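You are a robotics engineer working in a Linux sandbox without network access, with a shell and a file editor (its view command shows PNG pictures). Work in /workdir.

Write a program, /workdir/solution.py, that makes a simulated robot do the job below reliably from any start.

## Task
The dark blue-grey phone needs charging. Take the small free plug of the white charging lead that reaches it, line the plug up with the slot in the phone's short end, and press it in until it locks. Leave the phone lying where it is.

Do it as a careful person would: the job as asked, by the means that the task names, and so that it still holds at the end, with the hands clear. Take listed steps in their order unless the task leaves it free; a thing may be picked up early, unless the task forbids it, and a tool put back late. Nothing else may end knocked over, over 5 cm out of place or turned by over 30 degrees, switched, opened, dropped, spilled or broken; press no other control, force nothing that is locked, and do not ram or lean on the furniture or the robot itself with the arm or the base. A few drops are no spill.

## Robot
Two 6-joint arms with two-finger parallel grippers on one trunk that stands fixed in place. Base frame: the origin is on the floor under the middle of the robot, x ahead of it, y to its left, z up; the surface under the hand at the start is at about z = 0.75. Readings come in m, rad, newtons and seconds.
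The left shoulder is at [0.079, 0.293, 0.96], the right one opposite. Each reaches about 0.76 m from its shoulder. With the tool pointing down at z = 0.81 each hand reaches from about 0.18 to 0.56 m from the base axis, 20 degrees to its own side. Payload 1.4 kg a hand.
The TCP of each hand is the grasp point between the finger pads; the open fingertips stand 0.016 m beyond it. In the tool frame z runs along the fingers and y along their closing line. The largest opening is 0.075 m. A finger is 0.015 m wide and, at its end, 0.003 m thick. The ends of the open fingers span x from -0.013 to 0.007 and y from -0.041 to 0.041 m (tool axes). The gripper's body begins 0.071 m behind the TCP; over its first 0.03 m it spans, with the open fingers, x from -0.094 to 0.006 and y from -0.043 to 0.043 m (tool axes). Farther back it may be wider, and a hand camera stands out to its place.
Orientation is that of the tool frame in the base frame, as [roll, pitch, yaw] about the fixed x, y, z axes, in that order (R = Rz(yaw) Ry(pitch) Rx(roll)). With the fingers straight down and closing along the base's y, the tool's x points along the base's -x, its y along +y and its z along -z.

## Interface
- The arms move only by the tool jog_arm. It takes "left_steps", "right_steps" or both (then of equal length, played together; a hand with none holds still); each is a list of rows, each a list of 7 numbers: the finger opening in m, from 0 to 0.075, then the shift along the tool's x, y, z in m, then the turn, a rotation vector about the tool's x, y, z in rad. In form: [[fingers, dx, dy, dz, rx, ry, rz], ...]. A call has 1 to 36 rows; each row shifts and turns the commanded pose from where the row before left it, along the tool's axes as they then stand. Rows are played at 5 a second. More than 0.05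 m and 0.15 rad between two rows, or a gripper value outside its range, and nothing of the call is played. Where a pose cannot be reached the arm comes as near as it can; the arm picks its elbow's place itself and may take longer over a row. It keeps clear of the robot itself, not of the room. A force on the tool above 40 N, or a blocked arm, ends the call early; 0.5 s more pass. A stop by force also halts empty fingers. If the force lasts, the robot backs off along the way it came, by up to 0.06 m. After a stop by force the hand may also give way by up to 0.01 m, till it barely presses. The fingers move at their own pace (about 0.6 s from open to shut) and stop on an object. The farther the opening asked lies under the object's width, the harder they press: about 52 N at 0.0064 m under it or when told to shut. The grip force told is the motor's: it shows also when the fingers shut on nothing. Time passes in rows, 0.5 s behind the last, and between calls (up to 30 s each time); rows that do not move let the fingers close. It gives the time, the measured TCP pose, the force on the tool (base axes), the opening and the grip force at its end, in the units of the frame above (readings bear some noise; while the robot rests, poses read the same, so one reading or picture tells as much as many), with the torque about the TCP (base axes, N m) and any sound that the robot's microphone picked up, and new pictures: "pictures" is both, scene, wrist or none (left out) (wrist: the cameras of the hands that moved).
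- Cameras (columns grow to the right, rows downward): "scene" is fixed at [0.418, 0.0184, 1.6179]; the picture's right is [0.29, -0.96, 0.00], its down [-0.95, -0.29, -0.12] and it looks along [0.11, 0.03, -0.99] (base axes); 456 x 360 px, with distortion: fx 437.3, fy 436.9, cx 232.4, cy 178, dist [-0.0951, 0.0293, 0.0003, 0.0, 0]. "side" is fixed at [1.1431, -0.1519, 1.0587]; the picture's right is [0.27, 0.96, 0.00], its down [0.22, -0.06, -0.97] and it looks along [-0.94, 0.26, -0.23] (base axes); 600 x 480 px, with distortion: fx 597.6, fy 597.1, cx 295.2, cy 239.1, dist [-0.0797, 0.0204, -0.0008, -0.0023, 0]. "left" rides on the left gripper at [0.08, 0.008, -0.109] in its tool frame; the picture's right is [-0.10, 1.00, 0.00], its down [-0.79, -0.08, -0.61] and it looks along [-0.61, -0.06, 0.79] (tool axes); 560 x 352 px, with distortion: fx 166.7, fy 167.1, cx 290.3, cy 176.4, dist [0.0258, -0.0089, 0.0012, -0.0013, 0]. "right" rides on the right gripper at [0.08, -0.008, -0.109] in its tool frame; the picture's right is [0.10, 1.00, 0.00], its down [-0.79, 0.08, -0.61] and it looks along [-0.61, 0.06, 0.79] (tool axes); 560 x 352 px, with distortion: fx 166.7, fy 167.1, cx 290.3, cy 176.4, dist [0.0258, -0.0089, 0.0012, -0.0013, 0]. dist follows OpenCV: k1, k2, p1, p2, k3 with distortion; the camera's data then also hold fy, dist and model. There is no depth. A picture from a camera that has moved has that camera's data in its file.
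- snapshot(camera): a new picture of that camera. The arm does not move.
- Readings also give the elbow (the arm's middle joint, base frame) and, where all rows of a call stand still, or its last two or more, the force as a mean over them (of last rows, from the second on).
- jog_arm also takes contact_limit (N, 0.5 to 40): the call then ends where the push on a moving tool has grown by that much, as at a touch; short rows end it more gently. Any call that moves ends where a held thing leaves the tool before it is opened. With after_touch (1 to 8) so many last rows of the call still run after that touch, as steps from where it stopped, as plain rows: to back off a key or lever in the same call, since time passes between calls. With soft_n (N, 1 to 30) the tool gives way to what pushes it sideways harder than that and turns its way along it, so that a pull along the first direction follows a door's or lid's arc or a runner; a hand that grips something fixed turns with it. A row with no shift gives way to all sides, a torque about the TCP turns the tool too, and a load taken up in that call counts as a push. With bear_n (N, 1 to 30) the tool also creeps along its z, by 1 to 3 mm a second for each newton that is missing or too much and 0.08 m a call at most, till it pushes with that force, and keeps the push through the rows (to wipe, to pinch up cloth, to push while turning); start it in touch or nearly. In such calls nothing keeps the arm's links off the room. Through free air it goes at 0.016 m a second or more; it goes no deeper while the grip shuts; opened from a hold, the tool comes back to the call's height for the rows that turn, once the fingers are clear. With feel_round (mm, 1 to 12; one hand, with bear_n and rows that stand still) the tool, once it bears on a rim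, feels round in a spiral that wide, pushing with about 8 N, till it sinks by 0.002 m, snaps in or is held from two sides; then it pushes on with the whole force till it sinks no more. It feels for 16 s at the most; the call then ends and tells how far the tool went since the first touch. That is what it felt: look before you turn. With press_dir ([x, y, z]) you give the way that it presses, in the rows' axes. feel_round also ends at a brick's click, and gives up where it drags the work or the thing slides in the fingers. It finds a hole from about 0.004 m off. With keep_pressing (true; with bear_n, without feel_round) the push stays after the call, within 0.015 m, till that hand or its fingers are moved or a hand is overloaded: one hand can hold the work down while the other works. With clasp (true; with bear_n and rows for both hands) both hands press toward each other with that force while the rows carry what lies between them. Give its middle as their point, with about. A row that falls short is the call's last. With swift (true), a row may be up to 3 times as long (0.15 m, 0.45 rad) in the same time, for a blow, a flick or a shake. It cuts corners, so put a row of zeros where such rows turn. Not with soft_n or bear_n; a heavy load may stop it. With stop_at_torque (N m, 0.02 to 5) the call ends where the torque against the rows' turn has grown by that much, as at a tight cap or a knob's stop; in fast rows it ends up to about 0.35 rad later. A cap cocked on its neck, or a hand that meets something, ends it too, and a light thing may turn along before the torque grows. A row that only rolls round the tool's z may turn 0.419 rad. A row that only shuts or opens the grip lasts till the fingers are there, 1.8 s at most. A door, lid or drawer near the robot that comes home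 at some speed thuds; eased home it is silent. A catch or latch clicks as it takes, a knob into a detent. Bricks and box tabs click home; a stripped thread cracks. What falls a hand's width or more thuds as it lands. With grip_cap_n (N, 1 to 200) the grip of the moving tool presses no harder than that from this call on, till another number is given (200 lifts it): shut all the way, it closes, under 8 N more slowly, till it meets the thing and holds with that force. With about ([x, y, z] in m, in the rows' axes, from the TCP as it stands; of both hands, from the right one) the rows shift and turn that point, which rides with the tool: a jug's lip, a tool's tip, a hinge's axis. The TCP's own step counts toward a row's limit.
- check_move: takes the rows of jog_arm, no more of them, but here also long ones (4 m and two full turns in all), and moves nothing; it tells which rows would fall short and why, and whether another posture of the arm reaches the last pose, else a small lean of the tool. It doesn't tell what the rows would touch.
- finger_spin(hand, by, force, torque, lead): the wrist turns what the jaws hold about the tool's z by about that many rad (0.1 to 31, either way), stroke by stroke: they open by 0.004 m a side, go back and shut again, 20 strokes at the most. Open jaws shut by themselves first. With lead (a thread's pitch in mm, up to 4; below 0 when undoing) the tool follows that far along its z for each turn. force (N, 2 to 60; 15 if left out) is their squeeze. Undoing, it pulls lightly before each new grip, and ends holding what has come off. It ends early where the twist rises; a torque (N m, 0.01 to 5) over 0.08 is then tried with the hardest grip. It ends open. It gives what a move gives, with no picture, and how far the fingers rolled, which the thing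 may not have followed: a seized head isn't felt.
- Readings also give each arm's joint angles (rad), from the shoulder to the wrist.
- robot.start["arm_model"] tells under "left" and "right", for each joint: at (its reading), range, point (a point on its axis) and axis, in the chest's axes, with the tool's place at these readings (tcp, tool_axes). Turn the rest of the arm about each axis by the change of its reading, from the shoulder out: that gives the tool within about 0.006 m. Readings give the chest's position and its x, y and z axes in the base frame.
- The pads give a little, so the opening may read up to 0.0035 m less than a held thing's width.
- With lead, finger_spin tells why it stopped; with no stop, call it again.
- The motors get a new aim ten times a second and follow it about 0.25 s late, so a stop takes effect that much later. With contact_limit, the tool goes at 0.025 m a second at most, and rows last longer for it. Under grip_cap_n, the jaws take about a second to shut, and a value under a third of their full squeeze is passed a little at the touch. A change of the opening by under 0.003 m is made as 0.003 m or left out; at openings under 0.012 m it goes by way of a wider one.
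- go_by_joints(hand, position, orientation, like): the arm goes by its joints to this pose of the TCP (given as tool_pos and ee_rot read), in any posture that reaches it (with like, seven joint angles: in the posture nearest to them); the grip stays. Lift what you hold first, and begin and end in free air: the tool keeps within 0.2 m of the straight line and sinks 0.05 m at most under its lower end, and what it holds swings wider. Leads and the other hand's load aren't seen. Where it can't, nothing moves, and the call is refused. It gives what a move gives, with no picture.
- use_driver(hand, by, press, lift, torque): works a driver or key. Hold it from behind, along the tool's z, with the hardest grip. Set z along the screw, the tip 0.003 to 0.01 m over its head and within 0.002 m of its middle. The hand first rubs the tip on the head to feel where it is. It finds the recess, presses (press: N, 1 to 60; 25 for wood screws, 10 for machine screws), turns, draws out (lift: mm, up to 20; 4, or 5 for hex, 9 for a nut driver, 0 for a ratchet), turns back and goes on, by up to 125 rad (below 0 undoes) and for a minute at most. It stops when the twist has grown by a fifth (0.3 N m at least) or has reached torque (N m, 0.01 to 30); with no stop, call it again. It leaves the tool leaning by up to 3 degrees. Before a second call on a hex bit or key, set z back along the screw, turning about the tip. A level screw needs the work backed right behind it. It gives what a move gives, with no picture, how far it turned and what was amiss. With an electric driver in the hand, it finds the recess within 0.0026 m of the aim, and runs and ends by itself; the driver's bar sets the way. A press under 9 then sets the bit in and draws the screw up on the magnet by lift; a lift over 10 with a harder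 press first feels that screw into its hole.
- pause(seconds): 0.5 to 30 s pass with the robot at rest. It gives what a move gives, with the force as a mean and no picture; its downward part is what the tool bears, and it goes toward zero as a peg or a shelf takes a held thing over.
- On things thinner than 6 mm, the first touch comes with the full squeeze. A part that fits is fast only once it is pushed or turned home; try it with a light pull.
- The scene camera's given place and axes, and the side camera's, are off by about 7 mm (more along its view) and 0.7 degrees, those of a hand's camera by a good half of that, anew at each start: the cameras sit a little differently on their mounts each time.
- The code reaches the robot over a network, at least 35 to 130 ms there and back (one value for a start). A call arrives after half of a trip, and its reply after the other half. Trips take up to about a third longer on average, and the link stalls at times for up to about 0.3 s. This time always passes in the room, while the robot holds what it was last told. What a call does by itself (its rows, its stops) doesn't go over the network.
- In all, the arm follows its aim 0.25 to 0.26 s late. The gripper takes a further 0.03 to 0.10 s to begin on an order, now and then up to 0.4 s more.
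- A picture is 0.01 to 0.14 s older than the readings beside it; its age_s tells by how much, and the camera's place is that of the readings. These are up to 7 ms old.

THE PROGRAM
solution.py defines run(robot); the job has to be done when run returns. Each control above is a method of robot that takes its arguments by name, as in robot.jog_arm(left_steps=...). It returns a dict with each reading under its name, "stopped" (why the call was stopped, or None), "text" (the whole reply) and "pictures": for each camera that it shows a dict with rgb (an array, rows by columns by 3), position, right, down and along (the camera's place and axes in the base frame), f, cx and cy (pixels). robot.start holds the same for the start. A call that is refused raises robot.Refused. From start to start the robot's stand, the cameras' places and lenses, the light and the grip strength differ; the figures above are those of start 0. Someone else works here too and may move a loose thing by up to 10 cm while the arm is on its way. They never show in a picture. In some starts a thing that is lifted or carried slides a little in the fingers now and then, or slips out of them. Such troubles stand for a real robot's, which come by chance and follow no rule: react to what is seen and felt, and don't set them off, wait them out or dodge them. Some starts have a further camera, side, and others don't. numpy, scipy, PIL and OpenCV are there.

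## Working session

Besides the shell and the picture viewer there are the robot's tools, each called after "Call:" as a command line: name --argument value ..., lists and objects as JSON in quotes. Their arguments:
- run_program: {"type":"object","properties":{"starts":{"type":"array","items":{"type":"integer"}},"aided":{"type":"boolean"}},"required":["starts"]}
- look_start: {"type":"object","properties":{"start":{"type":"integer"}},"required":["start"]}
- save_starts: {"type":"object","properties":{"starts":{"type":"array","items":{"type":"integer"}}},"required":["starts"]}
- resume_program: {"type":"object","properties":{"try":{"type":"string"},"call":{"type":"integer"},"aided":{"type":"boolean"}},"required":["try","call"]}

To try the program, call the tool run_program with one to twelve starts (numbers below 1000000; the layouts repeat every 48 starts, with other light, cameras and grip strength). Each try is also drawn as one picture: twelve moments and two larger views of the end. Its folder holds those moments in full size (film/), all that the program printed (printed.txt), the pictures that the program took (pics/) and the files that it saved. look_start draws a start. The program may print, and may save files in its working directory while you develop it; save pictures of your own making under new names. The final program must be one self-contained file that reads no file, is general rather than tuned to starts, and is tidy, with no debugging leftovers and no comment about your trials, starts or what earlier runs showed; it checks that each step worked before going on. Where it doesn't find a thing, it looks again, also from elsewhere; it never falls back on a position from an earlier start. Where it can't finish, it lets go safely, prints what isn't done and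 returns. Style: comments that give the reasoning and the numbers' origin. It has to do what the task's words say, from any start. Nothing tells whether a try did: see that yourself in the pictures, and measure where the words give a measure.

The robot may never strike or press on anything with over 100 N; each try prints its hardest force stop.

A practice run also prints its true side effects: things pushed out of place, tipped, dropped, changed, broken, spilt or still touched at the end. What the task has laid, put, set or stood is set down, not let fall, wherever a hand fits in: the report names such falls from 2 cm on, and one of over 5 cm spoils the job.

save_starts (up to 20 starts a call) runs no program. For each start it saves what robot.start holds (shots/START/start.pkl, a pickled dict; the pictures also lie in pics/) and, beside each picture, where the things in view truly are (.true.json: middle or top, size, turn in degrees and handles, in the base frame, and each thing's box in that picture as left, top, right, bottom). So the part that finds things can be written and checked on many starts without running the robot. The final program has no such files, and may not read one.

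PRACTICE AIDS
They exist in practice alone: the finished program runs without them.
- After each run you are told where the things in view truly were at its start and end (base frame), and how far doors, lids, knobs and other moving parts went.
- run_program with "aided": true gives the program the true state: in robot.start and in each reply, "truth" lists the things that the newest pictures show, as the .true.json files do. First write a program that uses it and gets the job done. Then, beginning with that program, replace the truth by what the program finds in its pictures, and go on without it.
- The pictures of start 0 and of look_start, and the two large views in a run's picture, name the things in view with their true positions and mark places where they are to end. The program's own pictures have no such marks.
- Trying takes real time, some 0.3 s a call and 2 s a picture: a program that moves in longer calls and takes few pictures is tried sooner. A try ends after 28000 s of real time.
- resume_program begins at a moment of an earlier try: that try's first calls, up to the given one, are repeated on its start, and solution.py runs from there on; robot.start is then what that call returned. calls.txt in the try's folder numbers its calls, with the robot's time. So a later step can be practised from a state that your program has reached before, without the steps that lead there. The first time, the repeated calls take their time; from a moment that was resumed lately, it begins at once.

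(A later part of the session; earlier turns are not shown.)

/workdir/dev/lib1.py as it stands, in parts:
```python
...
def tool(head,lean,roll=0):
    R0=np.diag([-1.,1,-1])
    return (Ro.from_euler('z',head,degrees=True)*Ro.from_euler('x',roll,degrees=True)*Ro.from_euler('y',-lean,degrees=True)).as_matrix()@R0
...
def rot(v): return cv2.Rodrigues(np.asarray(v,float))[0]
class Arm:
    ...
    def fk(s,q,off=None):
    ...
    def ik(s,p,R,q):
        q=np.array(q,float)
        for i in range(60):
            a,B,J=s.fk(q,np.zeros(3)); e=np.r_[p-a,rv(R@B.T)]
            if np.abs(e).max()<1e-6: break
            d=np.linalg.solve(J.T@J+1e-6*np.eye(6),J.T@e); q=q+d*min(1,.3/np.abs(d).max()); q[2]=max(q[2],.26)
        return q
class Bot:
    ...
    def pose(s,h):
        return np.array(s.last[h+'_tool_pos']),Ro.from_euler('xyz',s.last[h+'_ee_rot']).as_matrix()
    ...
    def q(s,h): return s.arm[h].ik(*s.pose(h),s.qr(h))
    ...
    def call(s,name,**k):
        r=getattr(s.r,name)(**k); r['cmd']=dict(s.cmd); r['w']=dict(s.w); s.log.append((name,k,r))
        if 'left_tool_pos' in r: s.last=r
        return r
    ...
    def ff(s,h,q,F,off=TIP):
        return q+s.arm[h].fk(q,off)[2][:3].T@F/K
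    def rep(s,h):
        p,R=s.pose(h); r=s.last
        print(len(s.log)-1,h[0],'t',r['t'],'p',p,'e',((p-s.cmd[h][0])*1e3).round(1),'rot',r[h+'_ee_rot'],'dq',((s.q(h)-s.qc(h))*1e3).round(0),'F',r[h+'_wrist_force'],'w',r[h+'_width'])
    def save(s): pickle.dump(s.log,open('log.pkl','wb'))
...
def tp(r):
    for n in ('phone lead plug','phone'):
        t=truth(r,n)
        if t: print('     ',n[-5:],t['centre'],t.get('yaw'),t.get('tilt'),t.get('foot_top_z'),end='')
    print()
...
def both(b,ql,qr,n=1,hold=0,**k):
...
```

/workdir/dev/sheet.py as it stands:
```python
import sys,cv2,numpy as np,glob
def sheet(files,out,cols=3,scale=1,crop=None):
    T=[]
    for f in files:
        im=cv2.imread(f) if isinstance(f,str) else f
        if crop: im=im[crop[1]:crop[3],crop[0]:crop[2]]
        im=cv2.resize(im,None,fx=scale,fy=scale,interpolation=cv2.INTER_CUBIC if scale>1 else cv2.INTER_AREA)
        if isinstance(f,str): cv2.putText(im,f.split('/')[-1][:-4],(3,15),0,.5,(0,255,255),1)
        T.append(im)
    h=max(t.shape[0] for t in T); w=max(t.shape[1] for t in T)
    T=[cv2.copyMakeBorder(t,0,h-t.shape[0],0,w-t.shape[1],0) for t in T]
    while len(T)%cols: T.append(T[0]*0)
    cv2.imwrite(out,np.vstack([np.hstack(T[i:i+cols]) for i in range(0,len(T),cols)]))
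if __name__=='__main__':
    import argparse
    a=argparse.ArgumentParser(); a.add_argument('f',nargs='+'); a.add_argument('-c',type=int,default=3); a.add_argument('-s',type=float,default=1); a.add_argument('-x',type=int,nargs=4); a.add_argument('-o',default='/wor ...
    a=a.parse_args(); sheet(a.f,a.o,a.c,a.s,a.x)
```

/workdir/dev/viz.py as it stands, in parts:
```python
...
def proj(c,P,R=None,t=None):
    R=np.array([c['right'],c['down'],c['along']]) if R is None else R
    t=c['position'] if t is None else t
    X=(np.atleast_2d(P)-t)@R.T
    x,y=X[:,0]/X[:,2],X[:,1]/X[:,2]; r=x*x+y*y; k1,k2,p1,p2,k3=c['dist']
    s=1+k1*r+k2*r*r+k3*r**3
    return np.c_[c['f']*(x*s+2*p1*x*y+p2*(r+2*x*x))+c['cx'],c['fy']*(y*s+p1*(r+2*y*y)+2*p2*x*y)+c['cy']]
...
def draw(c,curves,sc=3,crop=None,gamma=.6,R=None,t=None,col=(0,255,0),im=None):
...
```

Call:
resume_program --try "006_start9" --call 37 --aided true

```text
start 9: the program ran to its end; ended at 291 s after 203 calls; force stops 0; side effects: phone is still touched; phone lead plug is still touched; picture: runs/019_start9/film.png
truly, at the start (base frame, m): phone lead plug middle [0.59, 0.08, 0.753], turned -90.0 degrees; phone middle [0.53, 0.013, 0.754], turned -180.0 degrees; ink pad middle [0.534, -0.447, 0.757], turned -94.0 degrees
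truly, at the end (base frame, m): phone lead plug middle [0.53, -0.075, 0.755], turned 0.0 degrees; phone middle [0.527, 0.015, 0.754], turned -178.0 degrees; phone lead middle [0.818, -0.168, 0.755]; storage box lid middle [0.687, 0.366, 0.827], turned to 182.3 degrees (shut 0.0, open 182.0); ink pad lid middle [0.61, -0.453, 0.753], turned to 179.5 degrees (shut 0.0, open 180.0); rubber stamp middle [0.75, -0.43, 0.789], turned -82.0 degrees
truly, parts that move: storage box lid turns from 0 (shut) to 182 (open) degrees: 182.3 at the start, 182.3 to 182.3 on the way, 182.3 at the end; ink pad lid turns from 0 (shut) to 180 (open) degrees: 179.5 at the start, 179.5 to 179.5 on the way, 179.5 at the end
, 0.753] 1.0 93 [0.749, 0.757]      phone [0.528, 0.014, 0.754] -179.0 90 [0.75, 0.759]
    4 [-1.4  4.8  0.2]       plug [0.53, -0.074, 0.753] 0.0 93 [0.749, 0.757]      phone [0.528, 0.014, 0.754] -179.0 90 [0.75, 0.759]
    16 [-2.9 11.   1.9]       plug [0.53, -0.074, 0.754] 0.0 93 [0.75, 0.758]      phone [0.528, 0.014, 0.754] -179.0 90 [0.75, 0.759]
at 3 0.5 10 [ 0.   0.3  0.   3.6 -1.3 -1.3]       plug [0.529, -0.074, 0.753] 1.0 93 [0.75, 0.757]      phone [0.528, 0.013, 0.754] -179.0 90 [0.75, 0.759]
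    4 [-1.7  4.7  0.2]       plug [0.529, -0.074, 0.753] 0.0 93 [0.75, 0.757]      phone [0.528, 0.013, 0.754] -179.0 90 [0.75, 0.759]
    16 [-2.7 10.9  2. ]       plug [0.529, -0.074, 0.754] 0.0 93 [0.75, 0.757]      phone [0.528, 0.014, 0.754] -179.0 90 [0.75, 0.759]
at 3 -0.5 7 [-0.1  0.8  0.  -0.3  5.   1.1]       plug [0.529, -0.074, 0.754] 0.0 93 [0.75, 0.757]      phone [0.528, 0.014, 0.754] -179.0 90 [0.75, 0.759]
    4 [-1.5  4.6 -0.2]       plug [0.529, -0.074, 0.753] 0.0 93 [0.75, 0.757]      phone [0.528, 0.014, 0.754] -179.0 90 [0.75, 0.759]
    16 [-3.  11.   1.7]       plug [0.529, -0.074, 0.754] 0.0 93 [0.75, 0.757]      phone [0.528, 0.014, 0.754] -179.0 90 [0.75, 0.759]
at -1.5 0 15 [-0.1 -0.1  0.  -2.  -1.2 -1.2]       plug [0.53, -0.079, 0.754] 0.0 88 [0.75, 0.757]      phone [0.528, 0.014, 0.754] -179.0 90 [0.75, 0.759]
    4 [-0.4  5.1  0.3]       plug [0.531, -0.076, 0.755] 0.0 89 [0.751, 0.758]      phone [0.528, 0.014, 0.754] -179.0 90 [0.75, 0.759]
    16 [-1.3 11.9  2. ]       plug [0.531, -0.075, 0.755] 0.0 89 [0.751, 0.758]      phone [0.528, 0.014, 0.754] -179.0 90 [0.75, 0.759]
at -1.5 0.5 9 [ 0.  -0.   0.   0.1  4.5  1.1]       plug [0.531, -0.078, 0.754] 0.0 88 [0.75, 0.757]      phone [0.528, 0.014, 0.754] -179.0 90 [0.75, 0.759]
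    4 [0.2 5.5 0.2]       plug [0.531, -0.075, 0.755] 0.0 88 [0.751, 0.758]      phone [0.528, 0.014, 0.754] -179.0 90 [0.75, 0.759]
    16 [-0.8 11.6  1.6]       plug [0.531, -0.075, 0.755] 0.0 88 [0.751, 0.758]      phone [0.528, 0.015, 0.754] -179.0 90 [0.75, 0.759]
at -1.5 -0.5 10 [ 0.2 -0.1  0.   0.  -1.3  2.8]       plug [0.53, -0.077, 0.754] 0.0 88 [0.75, 0.757]      phone [0.527, 0.015, 0.754] -178.0 90 [0.75, 0.759]
    4 [-0.8  6.2  0.2]       plug [0.53, -0.075, 0.755] 0.0 89 [0.751, 0.758]      phone [0.527, 0.015, 0.754] -178.0 90 [0.75, 0.759]
    16 [-2.1 12.6  2. ]       plug [0.53, -0.074, 0.755] -1.0 88 [0.751, 0.758]      phone [0.527, 0.015, 0.754] -178.0 90 [0.75, 0.759]
```

```bash
cd /workdir; cat runs/019_start9/printed.txt | cut -c1-200 | head -30
```

```text
1 l t 84.2 p [0.5301 0.0435 0.8284] e [0.7 3.5 4.2] rot [3.128, 0.731, 1.665] dq [ -4. -23.  26. -18.  10.  11.] F [0.1, 1.1, 0.1] w 0.0299
2 l t 86.3 p [0.5333 0.0403 0.7745] e [ 3.9  0.3 12.3] rot [3.124, 0.733, 1.653] dq [ -1. -22.  -9.  17.   7.   4.] F [-0.2, 0.3, 5.2] w 0.0299
3 l t 88.9 p [0.5304 0.0436 0.7702] e [ 62.3 -43.7  79.2] rot [-3.14, 0.717, 1.675] dq [  -1. -113.  -63. -116. -115.    5.] F [1.0, 0.1, 17.4] w 0.0296
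  settled 2 [-0.5 -0.9  0.1 -6.6 10.   2.5]
at 0 0 24 [ 0.5 -0.   0.   0.2 -1.3 -1.2]       plug [0.53, -0.079, 0.754] 0.0 90 [0.751, 0.757]      phone [0.53, 0.013, 0.754] -180.0 90 [0.75, 0.759]
    4 [-0.   4.3  0.5]       plug [0.531, -0.077, 0.754] 0.0 90 [0.751, 0.757]      phone [0.53, 0.013, 0.754] -180.0 90 [0.75, 0.759]
    16 [-1.1 10.3  1.9]       plug [0.531, -0.076, 0.754] 0.0 90 [0.751, 0.757]      phone [0.53, 0.013, 0.754] -180.0 90 [0.75, 0.759]
at 0 0.5 13 [-0.1 -0.8  0.  -6.8  1.4 -1.3]       plug [0.53, -0.078, 0.754] 0.0 91 [0.75, 0.757]      phone [0.529, 0.013, 0.754] -180.0 90 [0.75, 0.759]
    4 [-0.4  4.2  0.3]       plug [0.53, -0.076, 0.754] 0.0 91 [0.751, 0.757]      phone [0.529, 0.013, 0.754] -180.0 90 [0.75, 0.759]
    16 [-1.2 10.6  2. ]       plug [0.53, -0.076, 0.754] -1.0 91 [0.751, 0.757]      phone [0.529, 0.014, 0.754] -180.0 90 [0.75, 0.759]
at 0 -0.5 5 [-0.1  0.9  0.   3.3  2.8 -1. ]       plug [0.53, -0.078, 0.754] 0.0 90 [0.751, 0.757]      phone [0.529, 0.014, 0.754] -179.0 90 [0.75, 0.759]
    4 [-1.6  3.2 -0.6]       plug [0.529, -0.077, 0.754] 0.0 90 [0.751, 0.757]      phone [0.529, 0.014, 0.754] -179.0 90 [0.75, 0.759]
    16 [-3.1 10.2  1.3]       plug [0.529, -0.076, 0.754] 0.0 90 [0.751, 0.757]      phone [0.529, 0.014, 0.754] -179.0 90 [0.75, 0.759]
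at 1.5 0 7 [-0.2 -0.4  0.  -1.6 -1.2 -1.3]       plug [0.53, -0.077, 0.754] 0.0 92 [0.75, 0.757]      phone [0.529, 0.014, 0.754] -179.0 90 [0.75, 0.759]
    4 [-0.6  5.2  0.2]       plug [0.53, -0.076, 0.754] 0.0 92 [0.75, 0.757]      phone [0.529, 0.014, 0.754] -179.0 90 [0.75, 0.759]
    16 [-1.7 12.8  2.2]       plug [0.53, -0.074, 0.754] 0.0 92 [0.75, 0.757]      phone [0.529, 0.014, 0.754] -179.0 90 [0.75, 0.759]
at 1.5 0.5 11 [-0.2 -0.4  0.   0.4  1.2 -2.2]       plug [0.53, -0.074, 0.754] 1.0 92 [0.75, 0.757]      phone [0.529, 0.014, 0.754] -179.0 90 [0.75, 0.759]
    4 [-0.8  5.4 -0.4]       plug [0.53, -0.074, 0.754] 0.0 92 [0.75, 0.757]      phone [0.529, 0.014, 0.754] -179.0 90 [0.75, 0.759]
    16 [-2.  11.6  1.7]       plug [0.53, -0.074, 0.754] 0.0 92 [0.75, 0.757]      phone [0.529, 0.014, 0.754] -179.0 90 [0.75, 0.759]
at 1.5 -0.5 5 [-0.2  0.4  0.  -1.5  2.8  0. ]       plug [0.53, -0.074, 0.754] 0.0 92 [0.75, 0.757]      phone [0.529, 0.014, 0.754] -179.0 90 [0.75, 0.759]
    4 [-1.4  5.4 -0.5]       plug [0.53, -0.074, 0.754] 1.0 92 [0.75, 0.757]      phone [0.529, 0.014, 0.754] -179.0 90 [0.75, 0.759]
    16 [-2.5 11.5  1.4]       plug [0.53, -0.074, 0.754] 0.0 92 [0.75, 0.757]      phone [0.529, 0.014, 0.754] -179.0 90 [0.75, 0.759]
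at 3 0 9 [-0.   0.1  0.   0.6  0.4 -0.9]       plug [0.53, -0.074, 0.753] 1.0 93 [0.749, 0.757]      phone [0.528, 0.014, 0.754] -179.0 90 [0.75, 0.759]
    4 [-1.4  4.8  0.2]       plug [0.53, -0.074, 0.753] 0.0 93 [0.749, 0.757]      phone [0.528, 0.014, 0.754] -179.0 90 [0.75, 0.759]
    16 [-2.9 11.   1.9]       plug [0.53, -0.074, 0.754] 0.0 93 [0.75, 0.758]      phone [0.528, 0.014, 0.754] -179.0 90 [0.75, 0.759]
at 3 0.5 10 [ 0.   0.3  0.   3.6 -1.3 -1.3]       plug [0.529, -0.074, 0.753] 1.0 93 [0.75, 0.757]      phone [0.528, 0.013, 0.754] -179.0 90 [0.75, 0.759]
    4 [-1.7  4.7  0.2]       plug [0.529, -0.074, 0.753] 0.0 93 [0.75, 0.757]      phone [0.528, 0.013, 0.754] -179.0 90 [0.75, 0.759]
    16 [-2.7 10.9  2. ]       plug [0.529, -0.074, 0.754] 0.0 93 [0.75, 0.757]      phone [0.528, 0.014, 0.754] -179.0 90 [0.75, 0.759]
at 3 -0.5 7 [-0.1  0.8  0.  -0.3  5.   1.1]       plug [0.529, -0.074, 0.754] 0.0 93 [0.75, 0.757]      phone [0.528, 0.014, 0.754] -179.0 90 [0.75, 0.759]
    4 [-1.5  4.6 -0.2]       plug [0.529, -0.074, 0.753] 0.0 93 [0.75, 0.757]      phone [0.528, 0.014, 0.754] -179.0 90 [0.75, 0.759]
```

```bash
cd /workdir; cat > dev/cmdof.py <<'E'
"""usage: cmdof.py RUN OFFSET LOGINDEX -> python source giving the commanded state"""
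import pickle,sys,numpy as np
L=pickle.load(open(f'runs/{sys.argv[1]}/log.pkl','rb')); i=int(sys.argv[2]); r=L[i][2]
print('CMD={'+','.join(f"'{h}':(np.array({p.tolist()}),np.array({R.tolist()}))" for h,(p,R) in r['cmd'].items())+'}')
print('WID='+repr({h:float(w) for h,w in r['w'].items()}))
E
python3 - <<'E'
import pickle
L=pickle.load(open('runs/019_start9/log.pkl','rb'))
for i,(n,k,r) in enumerate(L[:100]):
    t={t['name']:t for t in r.get('truth',[])}
    if i>66: print(i,n,r.get('t'),list(k),t['phone lead plug']['centre'],t['phone lead plug']['tilt'],t['phone']['centre'],r['right_wrist_force'],r['right_tool_pos'])
E
```

```text
67 jog_arm 151.1 ['right_steps'] [0.529, -0.079, 0.754] 90 [0.529, 0.014, 0.754] [1.5, 0.8, 3.0] [0.5277, -0.0793, 0.7712]
68 jog_arm 152.0 ['right_steps'] [0.529, -0.08, 0.754] 91 [0.529, 0.014, 0.754] [8.1, 1.5, 1.1] [0.5281, -0.0797, 0.7716]
69 jog_arm 152.8 ['right_steps'] [0.529, -0.08, 0.754] 91 [0.529, 0.014, 0.754] [-4.0, -1.1, 1.7] [0.5275, -0.0785, 0.7715]
70 jog_arm 153.6 ['right_steps'] [0.53, -0.079, 0.754] 91 [0.529, 0.014, 0.754] [-4.3, -1.5, 2.1] [0.5278, -0.0774, 0.7716]
71 jog_arm 154.4 ['right_steps'] [0.529, -0.078, 0.754] 92 [0.529, 0.014, 0.754] [-8.8, -2.6, 2.9] [0.5277, -0.0773, 0.7714]
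72 jog_arm 155.2 ['right_steps'] [0.53, -0.077, 0.754] 92 [0.529, 0.014, 0.754] [0.8, 0.2, 2.5] [0.5285, -0.0759, 0.7717]
73 jog_arm 156.1 ['right_steps'] [0.53, -0.077, 0.754] 92 [0.529, 0.014, 0.754] [1.6, 0.3, 2.3] [0.5284, -0.0756, 0.7716]
74 jog_arm 157.3 ['left_steps', 'right_steps'] [0.53, -0.076, 0.754] 92 [0.529, 0.014, 0.754] [-0.3, -2.8, 2.4] [0.5277, -0.0732, 0.7718]
75 jog_arm 158.5 ['left_steps', 'right_steps'] [0.53, -0.076, 0.754] 92 [0.529, 0.014, 0.754] [-4.4, -4.7, 4.4] [0.5276, -0.0715, 0.7719]
76 jog_arm 159.7 ['left_steps', 'right_steps'] [0.53, -0.075, 0.754] 92 [0.529, 0.014, 0.754] [0.9, -8.3, 1.0] [0.5275, -0.0691, 0.7727]
77 jog_arm 160.9 ['left_steps', 'right_steps'] [0.53, -0.074, 0.754] 92 [0.529, 0.014, 0.754] [-6.0, -13.9, 0.3] [0.5267, -0.0665, 0.7732]
78 jog_arm 162.2 ['left_steps', 'right_steps'] [0.53, -0.074, 0.754] 92 [0.529, 0.014, 0.754] [-6.2, -17.1, 2.0] [0.5266, -0.0642, 0.7737]
79 jog_arm 164.0 ['left_steps', 'right_steps'] [0.53, -0.074, 0.753] 92 [0.529, 0.014, 0.754] [-0.6, 0.5, 2.5] [0.5289, -0.0734, 0.7714]
80 jog_arm 164.9 ['right_steps'] [0.53, -0.074, 0.753] 93 [0.529, 0.014, 0.754] [-5.7, 0.4, 2.9] [0.5291, -0.0748, 0.7711]
81 jog_arm 165.8 ['right_steps'] [0.53, -0.074, 0.753] 92 [0.529, 0.014, 0.754] [1.5, 0.5, 4.1] [0.529, -0.0746, 0.771]
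82 jog_arm 166.7 ['right_steps'] [0.53, -0.074, 0.754] 92 [0.529, 0.014, 0.754] [-7.9, 0.9, 3.4] [0.5291, -0.0754, 0.7707]
83 jog_arm 167.5 ['right_steps'] [0.53, -0.074, 0.754] 92 [0.529, 0.014, 0.754] [-6.0, -0.6, 3.3] [0.529, -0.0751, 0.7708]
84 jog_arm 168.3 ['right_steps'] [0.53, -0.074, 0.754] 92 [0.529, 0.014, 0.754] [1.1, 1.7, 2.9] [0.5292, -0.0748, 0.7709]
85 jog_arm 169.2 ['right_steps'] [0.53, -0.074, 0.754] 92 [0.529, 0.014, 0.754] [0.2, 1.6, 2.5] [0.5291, -0.0749, 0.7708]
86 jog_arm 170.0 ['right_steps'] [0.53, -0.074, 0.754] 92 [0.529, 0.014, 0.754] [-0.5, 1.2, 3.1] [0.5291, -0.0751, 0.7709]
87 jog_arm 170.8 ['right_steps'] [0.53, -0.074, 0.754] 92 [0.529, 0.014, 0.754] [2.1, 2.1, 2.3] [0.5291, -0.0751, 0.7709]
88 jog_arm 171.6 ['right_steps'] [0.53, -0.074, 0.754] 92 [0.529, 0.014, 0.754] [-0.5, 1.3, 3.0] [0.5289, -0.0752, 0.7709]
89 jog_arm 172.4 ['right_steps'] [0.53, -0.074, 0.754] 92 [0.529, 0.014, 0.754] [2.7, 3.8, 2.7] [0.5291, -0.0753, 0.7709]
90 jog_arm 173.3 ['right_steps'] [0.53, -0.074, 0.754] 92 [0.529, 0.014, 0.754] [-1.2, 2.1, 2.2] [0.5289, -0.0756, 0.7708]
91 jog_arm 174.5 ['left_steps', 'right_steps'] [0.53, -0.074, 0.754] 92 [0.529, 0.014, 0.754] [3.1, 0.9, 2.2] [0.5288, -0.0741, 0.7716]
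92 jog_arm 175.7 ['left_steps', 'right_steps'] [0.53, -0.074, 0.754] 92 [0.529, 0.014, 0.754] [-0.9, -2.0, 2.0] [0.5276, -0.0713, 0.7714]
93 jog_arm 176.9 ['left_steps', 'right_steps'] [0.53, -0.074, 0.754] 92 [0.529, 0.014, 0.754] [-5.0, -6.4, 2.8] [0.5271, -0.0694, 0.7722]
94 jog_arm 178.2 ['left_steps', 'right_steps'] [0.53, -0.074, 0.754] 92 [0.529, 0.014, 0.754] [-6.0, -11.7, 2.6] [0.5266, -0.0674, 0.7725]
95 jog_arm 179.4 ['left_steps', 'right_steps'] [0.53, -0.074, 0.754] 92 [0.529, 0.014, 0.754] [0.3, -13.2, 2.7] [0.5264, -0.0653, 0.7733]
96 jog_arm 181.2 ['left_steps', 'right_steps'] [0.53, -0.074, 0.754] 92 [0.529, 0.014, 0.754] [1.6, 4.2, 3.3] [0.5292, -0.0763, 0.7703]
97 jog_arm 182.0 ['right_steps'] [0.53, -0.074, 0.753] 93 [0.529, 0.014, 0.754] [5.6, 3.6, 3.0] [0.5292, -0.0763, 0.7706]
98 jog_arm 182.8 ['right_steps'] [0.53, -0.074, 0.753] 93 [0.529, 0.014, 0.754] [6.5, 3.3, 3.3] [0.5291, -0.0763, 0.7704]
99 jog_arm 183.7 ['right_steps'] [0.53, -0.074, 0.753] 93 [0.529, 0.014, 0.754] [6.4, 3.9, 2.5] [0.5282, -0.0763, 0.7706]
```

```bash
cd /workdir; grep -n "162.2" runs/019_start9/calls.txt; python3 dev/cmdof.py 019_start9 78 > dev/st.py; cat > dev/e15.py <<'E'
def run(robot):
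    b=Bot(robot,CMD); b.w=WID
    try:
        R0=tool(89,38); A=b.arm['right']
        off=TIP+R0.T@[.0017,.0101,-.0025]
        mouth=np.array([.53,-.060,.7542])
        ql=b.q('left'); q=b.q('right'); p0,Rm=b.pose('right')
        for F in (16,17,18,19,20,21,22,23,24,25,26):
            qh=b.q('right')
            r=both(b,b.ff('left',ql,np.array([0,-.6*F,-20.])),b.ff('right',qh,np.array([0,F,0.]),off),2,3)
            print('   ',F,((A.fk(b.q('right'),off)[0]-mouth)*1e3).round(1),end=''); tp(r); b.rep('right'); b.rep('left')
            if r['stopped']: break
        b.call('snapshot',camera='right'); b.call('snapshot',camera='side')
    finally: b.save()
E
cat dev/lib1.py dev/st.py dev/e15.py > solution.py
```

```text
115:115 162.2 s jog_arm
162:162 211.1 s jog_arm
```

Call:
resume_program --try "019_start9" --call 115 --aided true

```text
start 9: the program ran to its end; ended at 172 s after 9 calls; force stops 0; side effects: phone is still touched; phone lead plug is still touched; picture: runs/020_start9/film.png
truly, at the start (base frame, m): phone lead plug middle [0.59, 0.08, 0.753], turned -90.0 degrees; phone middle [0.53, 0.013, 0.754], turned -180.0 degrees; ink pad middle [0.534, -0.447, 0.757], turned -94.0 degrees
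truly, at the end (base frame, m): phone lead plug middle [0.53, -0.073, 0.754], turned 0.0 degrees; phone middle [0.529, 0.014, 0.754], turned -179.0 degrees; phone lead middle [0.818, -0.168, 0.755]; storage box lid middle [0.687, 0.366, 0.827], turned to 182.3 degrees (shut 0.0, open 182.0); ink pad lid middle [0.61, -0.453, 0.753], turned to 179.5 degrees (shut 0.0, open 180.0); rubber stamp middle [0.75, -0.43, 0.789], turned -82.0 degrees
truly, parts that move: storage box lid turns from 0 (shut) to 182 (open) degrees: 182.3 at the start, 182.3 to 182.3 on the way, 182.3 at the end; ink pad lid turns from 0 (shut) to 180 (open) degrees: 179.5 at the start, 179.5 to 179.5 on the way, 179.5 at the end
    plug [0.53, -0.073, 0.754] 0.0 92 [0.75, 0.757]      phone [0.529, 0.014, 0.754] -179.0 90 [0.75, 0.759]
3 r t 167.1 p [ 0.5269 -0.0627  0.7747] e [ 17.3 -96.2 -47.9] rot [3.138, 0.719, -1.585] dq [-104.   16.   23.  142.  280.    2.] F [-2.4, -18.0, -1.6] w 0.0107
3 l t 167.1 p [0.5283 0.0398 0.7719] e [68.7  7.9 72.2] rot [-3.138, 0.74, 1.667] dq [ -64. -123.  -47.  -47.   14.   -5.] F [2.6, 10.6, 20.6] w 0.0296
    19 [-1.4 14.9  3.4]       plug [0.53, -0.073, 0.754] 0.0 92 [0.75, 0.757]      phone [0.529, 0.015, 0.754] -179.0 90 [0.75, 0.759]
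4 r t 168.7 p [ 0.5269 -0.0621  0.7749] e [  19.  -101.3  -50.9] rot [3.14, 0.719, -1.585] dq [-110.   14.   30.  146.  298.    4.] F [-5.0, -19.5, -0.7] w 0.0107
4 l t 168.7 p [0.5282 0.0398 0.7719] e [68.7 11.2 71. ] rot [-3.135, 0.738, 1.668] dq [ -67. -120.  -52.  -35.   23.   -6.] F [-1.3, 12.3, 20.3] w 0.0296
    20 [-1.2 16.   3.8]       plug [0.53, -0.073, 0.754] 0.0 92 [0.75, 0.757]      phone [0.529, 0.015, 0.754] -179.0 90 [0.75, 0.759]
5 r t 170.3 p [ 0.5271 -0.061   0.7752] e [  21.1 -105.7  -54. ] rot [3.138, 0.721, -1.586] dq [-116.   19.   23.  161.  310.    3.] F [-3.8, -20.5, 0.6] w 0.0107
5 l t 170.3 p [0.5281 0.0396 0.772 ] e [68.7 14.3 69.9] rot [-3.133, 0.738, 1.668] dq [ -70. -118.  -54.  -26.   31.   -8.] F [1.2, 10.4, 17.2] w 0.0296
   TXT right hand out of reach, approached as far as the arm can: row 1 (row 1: the arm would meet the other arm; short by 0.004 m and 0.017 rad)
    21 [-1.2 16.1  3.8]       plug [0.53, -0.072, 0.754] 0.0 92 [0.75, 0.757]      phone [0.529, 0.015, 0.754] -179.0 90 [0.75, 0.759]
6 r t 171.1 p [ 0.5271 -0.0609  0.7752] e [  22.9 -111.5  -57.5] rot [3.138, 0.721, -1.586] dq [-123.   18.   30.  167.  327.    2.] F [-4.0, -19.6, -1.3] w 0.0107
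6 l t 171.1 p [0.5279 0.0391 0.7718] e [68.7 17.1 68.5] rot [-3.135, 0.738, 1.667] dq [ -73. -118.  -50.  -25.   41.   -6.] F [0.2, 12.1, 20.3] w 0.0296
   STOP stopped in row 2 (left hand): the arm was blocked (hand on something outside); the commanded pose is now the measured one
    22 [-0.3  6.2  0.4]       plug [0.53, -0.073, 0.754] 0.0 90 [0.751, 0.757]      phone [0.529, 0.014, 0.754] -179.0 90 [0.75, 0.759]
7 r t 172.0 p [ 0.5277 -0.0699  0.7727] e [  25.5 -125.4  -63.1] rot [-3.138, 0.67, -1.594] dq [-130.   14.   32.  193.  393.   -2.] F [0.4, -0.7, -0.2] w 0.0107
7 l t 172.0 p [0.5323 0.0408 0.775 ] e [73.3 22.  70.4] rot [3.131, 0.74, 1.664] dq [ -81. -123.  -51.  -27.   55.   -4.] F [0.2, 1.4, 1.6] w 0.0299
```

```bash
cd /workdir; cat runs/020_start9/printed.txt | cut -c1-200 | head -30
```

```text
    16 [-1.2 12.8  3. ]       plug [0.53, -0.074, 0.754] 0.0 92 [0.75, 0.757]      phone [0.529, 0.014, 0.754] -179.0 90 [0.75, 0.759]
1 r t 163.8 p [ 0.5271 -0.0642  0.7745] e [ 14.2 -87.  -41.2] rot [3.138, 0.716, -1.586] dq [-94.  12.  23. 125. 250.   1.] F [-0.9, -15.4, -1.0] w 0.0107
1 l t 163.8 p [0.5283 0.0401 0.7718] e [68.5  1.5 74.4] rot [3.141, 0.74, 1.667] dq [ -57. -127.  -41.  -66.   -2.   -2.] F [3.1, 9.6, 20.6] w 0.0296
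    17 [-1.5 13.5  3.2]       plug [0.53, -0.073, 0.754] 0.0 92 [0.75, 0.757]      phone [0.529, 0.014, 0.754] -179.0 90 [0.75, 0.759]
2 r t 165.4 p [ 0.5268 -0.0635  0.7747] e [ 15.2 -91.4 -44.7] rot [3.138, 0.718, -1.586] dq [-99.  13.  26. 131. 265.   3.] F [-0.7, -15.9, 0.2] w 0.0107
2 l t 165.4 p [0.5284 0.04   0.7718] e [68.7  4.8 73.3] rot [3.141, 0.74, 1.665] dq [ -60. -125.  -43.  -58.    7.   -4.] F [-1.2, 9.6, 20.8] w 0.0296
    18 [-1.4 14.3  3.2]       plug [0.53, -0.073, 0.754] 0.0 92 [0.75, 0.757]      phone [0.529, 0.014, 0.754] -179.0 90 [0.75, 0.759]
3 r t 167.1 p [ 0.5269 -0.0627  0.7747] e [ 17.3 -96.2 -47.9] rot [3.138, 0.719, -1.585] dq [-104.   16.   23.  142.  280.    2.] F [-2.4, -18.0, -1.6] w 0.0107
3 l t 167.1 p [0.5283 0.0398 0.7719] e [68.7  7.9 72.2] rot [-3.138, 0.74, 1.667] dq [ -64. -123.  -47.  -47.   14.   -5.] F [2.6, 10.6, 20.6] w 0.0296
    19 [-1.4 14.9  3.4]       plug [0.53, -0.073, 0.754] 0.0 92 [0.75, 0.757]      phone [0.529, 0.015, 0.754] -179.0 90 [0.75, 0.759]
4 r t 168.7 p [ 0.5269 -0.0621  0.7749] e [  19.  -101.3  -50.9] rot [3.14, 0.719, -1.585] dq [-110.   14.   30.  146.  298.    4.] F [-5.0, -19.5, -0.7] w 0.0107
4 l t 168.7 p [0.5282 0.0398 0.7719] e [68.7 11.2 71. ] rot [-3.135, 0.738, 1.668] dq [ -67. -120.  -52.  -35.   23.   -6.] F [-1.3, 12.3, 20.3] w 0.0296
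    20 [-1.2 16.   3.8]       plug [0.53, -0.073, 0.754] 0.0 92 [0.75, 0.757]      phone [0.529, 0.015, 0.754] -179.0 90 [0.75, 0.759]
5 r t 170.3 p [ 0.5271 -0.061   0.7752] e [  21.1 -105.7  -54. ] rot [3.138, 0.721, -1.586] dq [-116.   19.   23.  161.  310.    3.] F [-3.8, -20.5, 0.6] w 0.0107
5 l t 170.3 p [0.5281 0.0396 0.772 ] e [68.7 14.3 69.9] rot [-3.133, 0.738, 1.668] dq [ -70. -118.  -54.  -26.   31.   -8.] F [1.2, 10.4, 17.2] w 0.0296
   TXT right hand out of reach, approached as far as the arm can: row 1 (row 1: the arm would meet the other arm; short by 0.004 m and 0.017 rad)
    21 [-1.2 16.1  3.8]       plug [0.53, -0.072, 0.754] 0.0 92 [0.75, 0.757]      phone [0.529, 0.015, 0.754] -179.0 90 [0.75, 0.759]
6 r t 171.1 p [ 0.5271 -0.0609  0.7752] e [  22.9 -111.5  -57.5] rot [3.138, 0.721, -1.586] dq [-123.   18.   30.  167.  327.    2.] F [-4.0, -19.6, -1.3] w 0.0107
6 l t 171.1 p [0.5279 0.0391 0.7718] e [68.7 17.1 68.5] rot [-3.135, 0.738, 1.667] dq [ -73. -118.  -50.  -25.   41.   -6.] F [0.2, 12.1, 20.3] w 0.0296
   STOP stopped in row 2 (left hand): the arm was blocked (hand on something outside); the commanded pose is now the measured one
    22 [-0.3  6.2  0.4]       plug [0.53, -0.073, 0.754] 0.0 90 [0.751, 0.757]      phone [0.529, 0.014, 0.754] -179.0 90 [0.75, 0.759]
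7 r t 172.0 p [ 0.5277 -0.0699  0.7727] e [  25.5 -125.4  -63.1] rot [-3.138, 0.67, -1.594] dq [-130.   14.   32.  193.  393.   -2.] F [0.4, -0.7, -0.2] w 0.0107
7 l t 172.0 p [0.5323 0.0408 0.775 ] e [73.3 22.  70.4] rot [3.131, 0.74, 1.664] dq [ -81. -123.  -51.  -27.   55.   -4.] F [0.2, 1.4, 1.6] w 0.0299
```

```bash
cd /workdir; ls runs/020_start9/pics runs/020_start9/film; python3 - <<'E'
import pickle,sys,cv2,numpy as np
sys.path.insert(0,'dev')
from viz import *
L=pickle.load(open('runs/020_start9/log.pkl','rb'))
c=L[-1][2]['pictures']['side']; print(c['position'],c['rgb'].shape)
u=proj(c,[[.53,-.06,.754]])[0].astype(int); print(u)
a=draw(c,[],8,(u[0]-70,u[1]-60,u[0]+70,u[1]+30),.5)
c=L[-2][2]['pictures']['right']
b=draw(c,[],8,(220,110,360,200),.5)
cv2.imwrite('view/a.png',np.vstack([a,b]))
E
```

```text
runs/020_start9/film:
00_79s.png
01_84s.png
02_95s.png
03_101s.png
04_106s.png
05_112s.png
06_126s.png
07_134s.png
08_142s.png
09_150s.png
10_167s.png
11_172s.png

runs/020_start9/pics:
154_right.json
154_right.png
155_side.json
155_side.png
[1.0728 0.1811 1.1231] (480, 600, 3)
[201 359]
```

View /workdir/view/a.png

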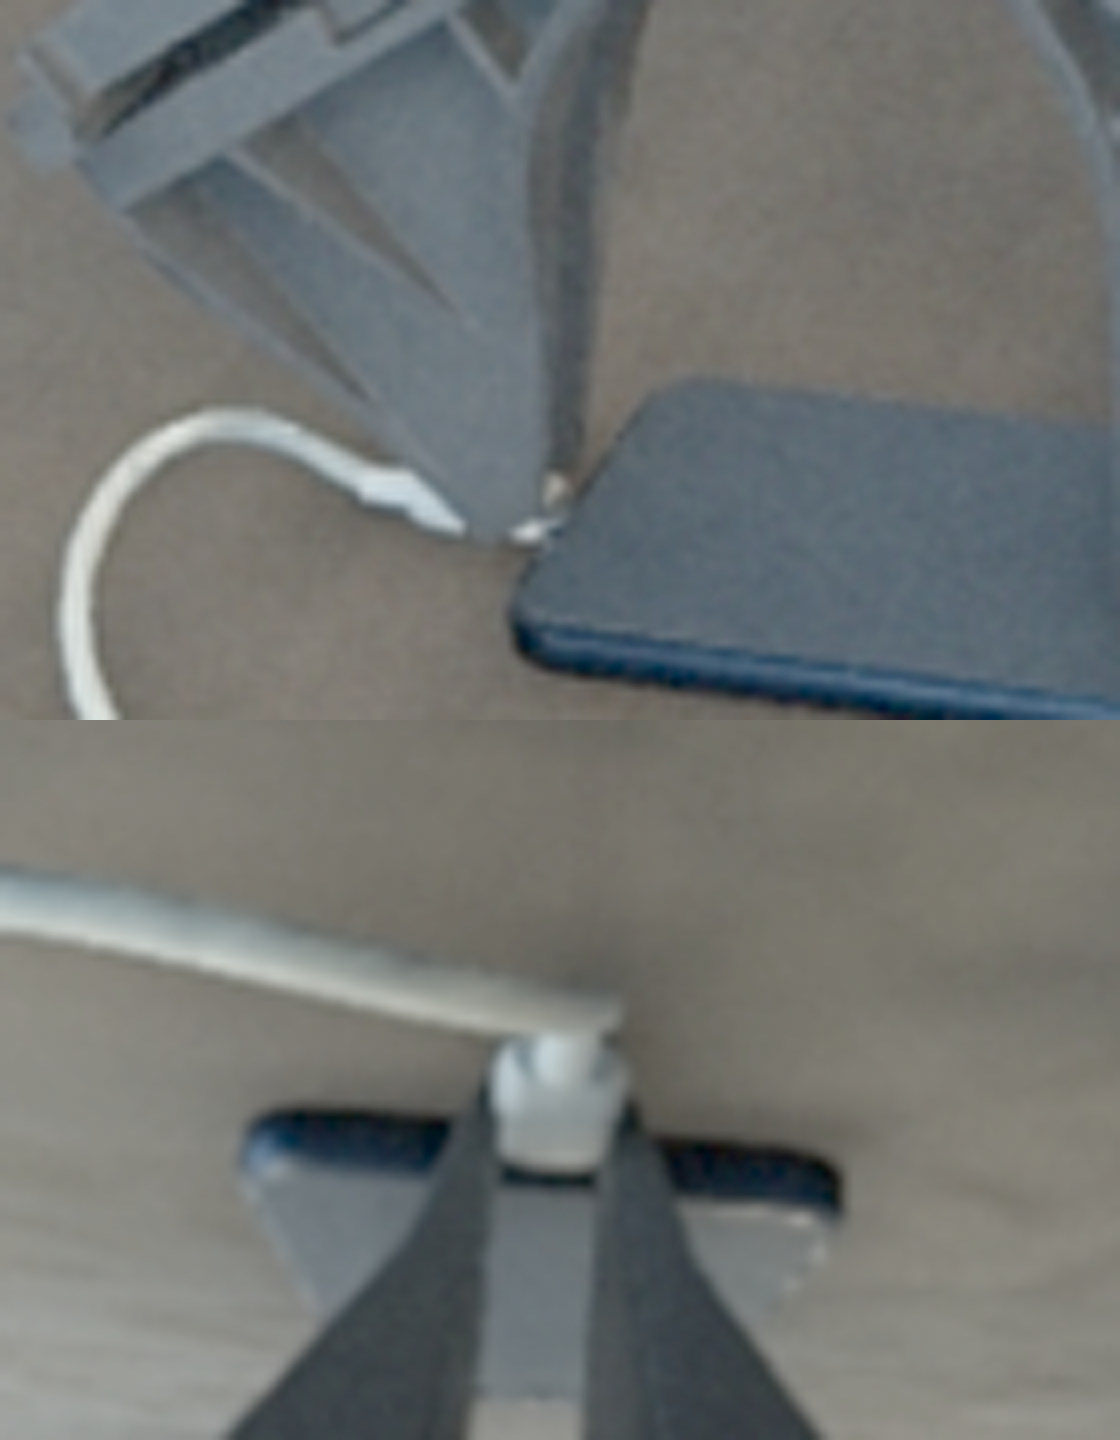

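```bash
cd /workdir; cat > dev/e16.py <<'E'
def run(robot):
    b=Bot(robot,CMD); b.w=WID
    try:
        R0=tool(89,38); A=b.arm['right']
        off=TIP+R0.T@[.0017,.0101,-.0025]
        mouth=np.array([.53,-.060,.7542])
        ql=b.q('left'); q=b.q('right'); p0,Rm,_=A.fk(q,off)
        for F,pit,yaw,fx,fz in [(16,-1,.5,0,0),(16,-2,1,0,0),(16,-3,1,0,0),(16,-4,1,0,0),(16,-2,1,0,0),(16,-2,2.5,0,0),(16,-2,-.5,0,0),(16,-2,1,2,0),(16,-2,1,-2,0),(16,-2,1,0,3),(16,-2,1,0,-3),(16,-2,1,0,0),(18,-2,1,0,0),(20,-2,1,0,0),(10,-2,1,0,0),(4,-2,1,0,0),(0,-2,1,0,0)]:
            p=A.fk(b.q('right'),off)[0]; R=rot([0,0,yaw/57.3])@rot([pit/57.3,0,0])@Rm
            qh=A.ik(p-R@off,R,q)
            r=both(b,b.ff('left',ql,np.array([0,-.6*F,-16.])),b.ff('right',qh,np.array([fx,F,fz]),off),2,3)
            print('   ',F,pit,yaw,fx,fz,((A.fk(b.q('right'),off)[0]-mouth)*1e3).round(1),end=''); tp(r)
            if r['stopped']: break
        b.call('snapshot',camera='right'); b.call('snapshot',camera='side')
    finally: b.save()
E
cat dev/lib1.py dev/st.py dev/e16.py > solution.py
```

```text
(no output)
```

Call:
resume_program --try "019_start9" --call 115 --aided true

```text
start 9: the program ran to its end; ended at 179 s after 12 calls; force stops 0; side effects: phone is still touched; phone lead plug is still touched; picture: runs/021_start9/film.png
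truly, at the start (base frame, m): phone lead plug middle [0.59, 0.08, 0.753], turned -90.0 degrees; phone middle [0.53, 0.013, 0.754], turned -180.0 degrees; ink pad middle [0.534, -0.447, 0.757], turned -94.0 degrees
truly, at the end (base frame, m): phone lead plug middle [0.534, -0.073, 0.755], turned 1.0 degrees; phone middle [0.53, 0.014, 0.754], turned -177.0 degrees; phone lead middle [0.819, -0.168, 0.755]; storage box lid middle [0.687, 0.366, 0.827], turned to 182.3 degrees (shut 0.0, open 182.0); ink pad middle [0.534, -0.447, 0.757], turned -94.0 degrees; ink pad lid middle [0.61, -0.453, 0.753], turned to 179.5 degrees (shut 0.0, open 180.0); rubber stamp middle [0.75, -0.43, 0.789], turned -82.0 degrees
truly, parts that move: storage box lid turns from 0 (shut) to 182 (open) degrees: 182.3 at the start, 182.3 to 182.3 on the way, 182.3 at the end; ink pad lid turns from 0 (shut) to 180 (open) degrees: 179.5 at the start, 179.5 to 179.5 on the way, 179.5 at the end
    16 -1 0.5 0 0 [-1.3 13.1  3. ]       plug [0.53, -0.073, 0.754] 0.0 92 [0.75, 0.757]      phone [0.529, 0.014, 0.754] -179.0 90 [0.75, 0.759]
    16 -2 1 0 0 [-1.5 14.2  3.1]       plug [0.531, -0.072, 0.754] 1.0 91 [0.751, 0.757]      phone [0.529, 0.014, 0.754] -179.0 90 [0.75, 0.759]
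    16 -3 1 0 0 [-1.2 14.5  2.9]       plug [0.531, -0.072, 0.754] 1.0 90 [0.751, 0.757]      phone [0.529, 0.015, 0.754] -179.0 90 [0.75, 0.759]
    16 -4 1 0 0 [-1.1 14.7  2.8]       plug [0.531, -0.072, 0.754] 1.0 89 [0.751, 0.758]      phone [0.529, 0.015, 0.754] -179.0 90 [0.75, 0.759]
    16 -2 1 0 0 [-0.8 14.8  2.8]       plug [0.531, -0.072, 0.754] 1.0 89 [0.751, 0.758]      phone [0.529, 0.015, 0.754] -179.0 90 [0.75, 0.759]
    16 -2 2.5 0 0 [-0.9 14.9  2.6]       plug [0.531, -0.072, 0.754] 2.0 89 [0.751, 0.758]      phone [0.529, 0.015, 0.754] -179.0 90 [0.75, 0.759]
    16 -2 -0.5 0 0 [-0.7 15.3  3. ]       plug [0.531, -0.071, 0.754] 0.0 90 [0.751, 0.757]      phone [0.529, 0.015, 0.754] -179.0 90 [0.75, 0.759]
    16 -2 1 2 0 [ 2.9 16.2  3.2]       plug [0.534, -0.07, 0.754] 1.0 90 [0.751, 0.757]      phone [0.53, 0.016, 0.754] -177.0 90 [0.75, 0.759]
    16 -2 1 -2 0 [ 1.5 17.   2.8]       plug [0.534, -0.07, 0.754] 1.0 89 [0.751, 0.758]      phone [0.53, 0.017, 0.754] -177.0 90 [0.75, 0.759]
   STOP stopped in row 5 (right hand): the arm was blocked (hand on something outside); the commanded pose is now the measured one
    16 -2 1 0 3 [3.6 7.  0.6]       plug [0.534, -0.073, 0.755] 1.0 87 [0.751, 0.759]      phone [0.53, 0.014, 0.754] -177.0 90 [0.75, 0.759]
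```

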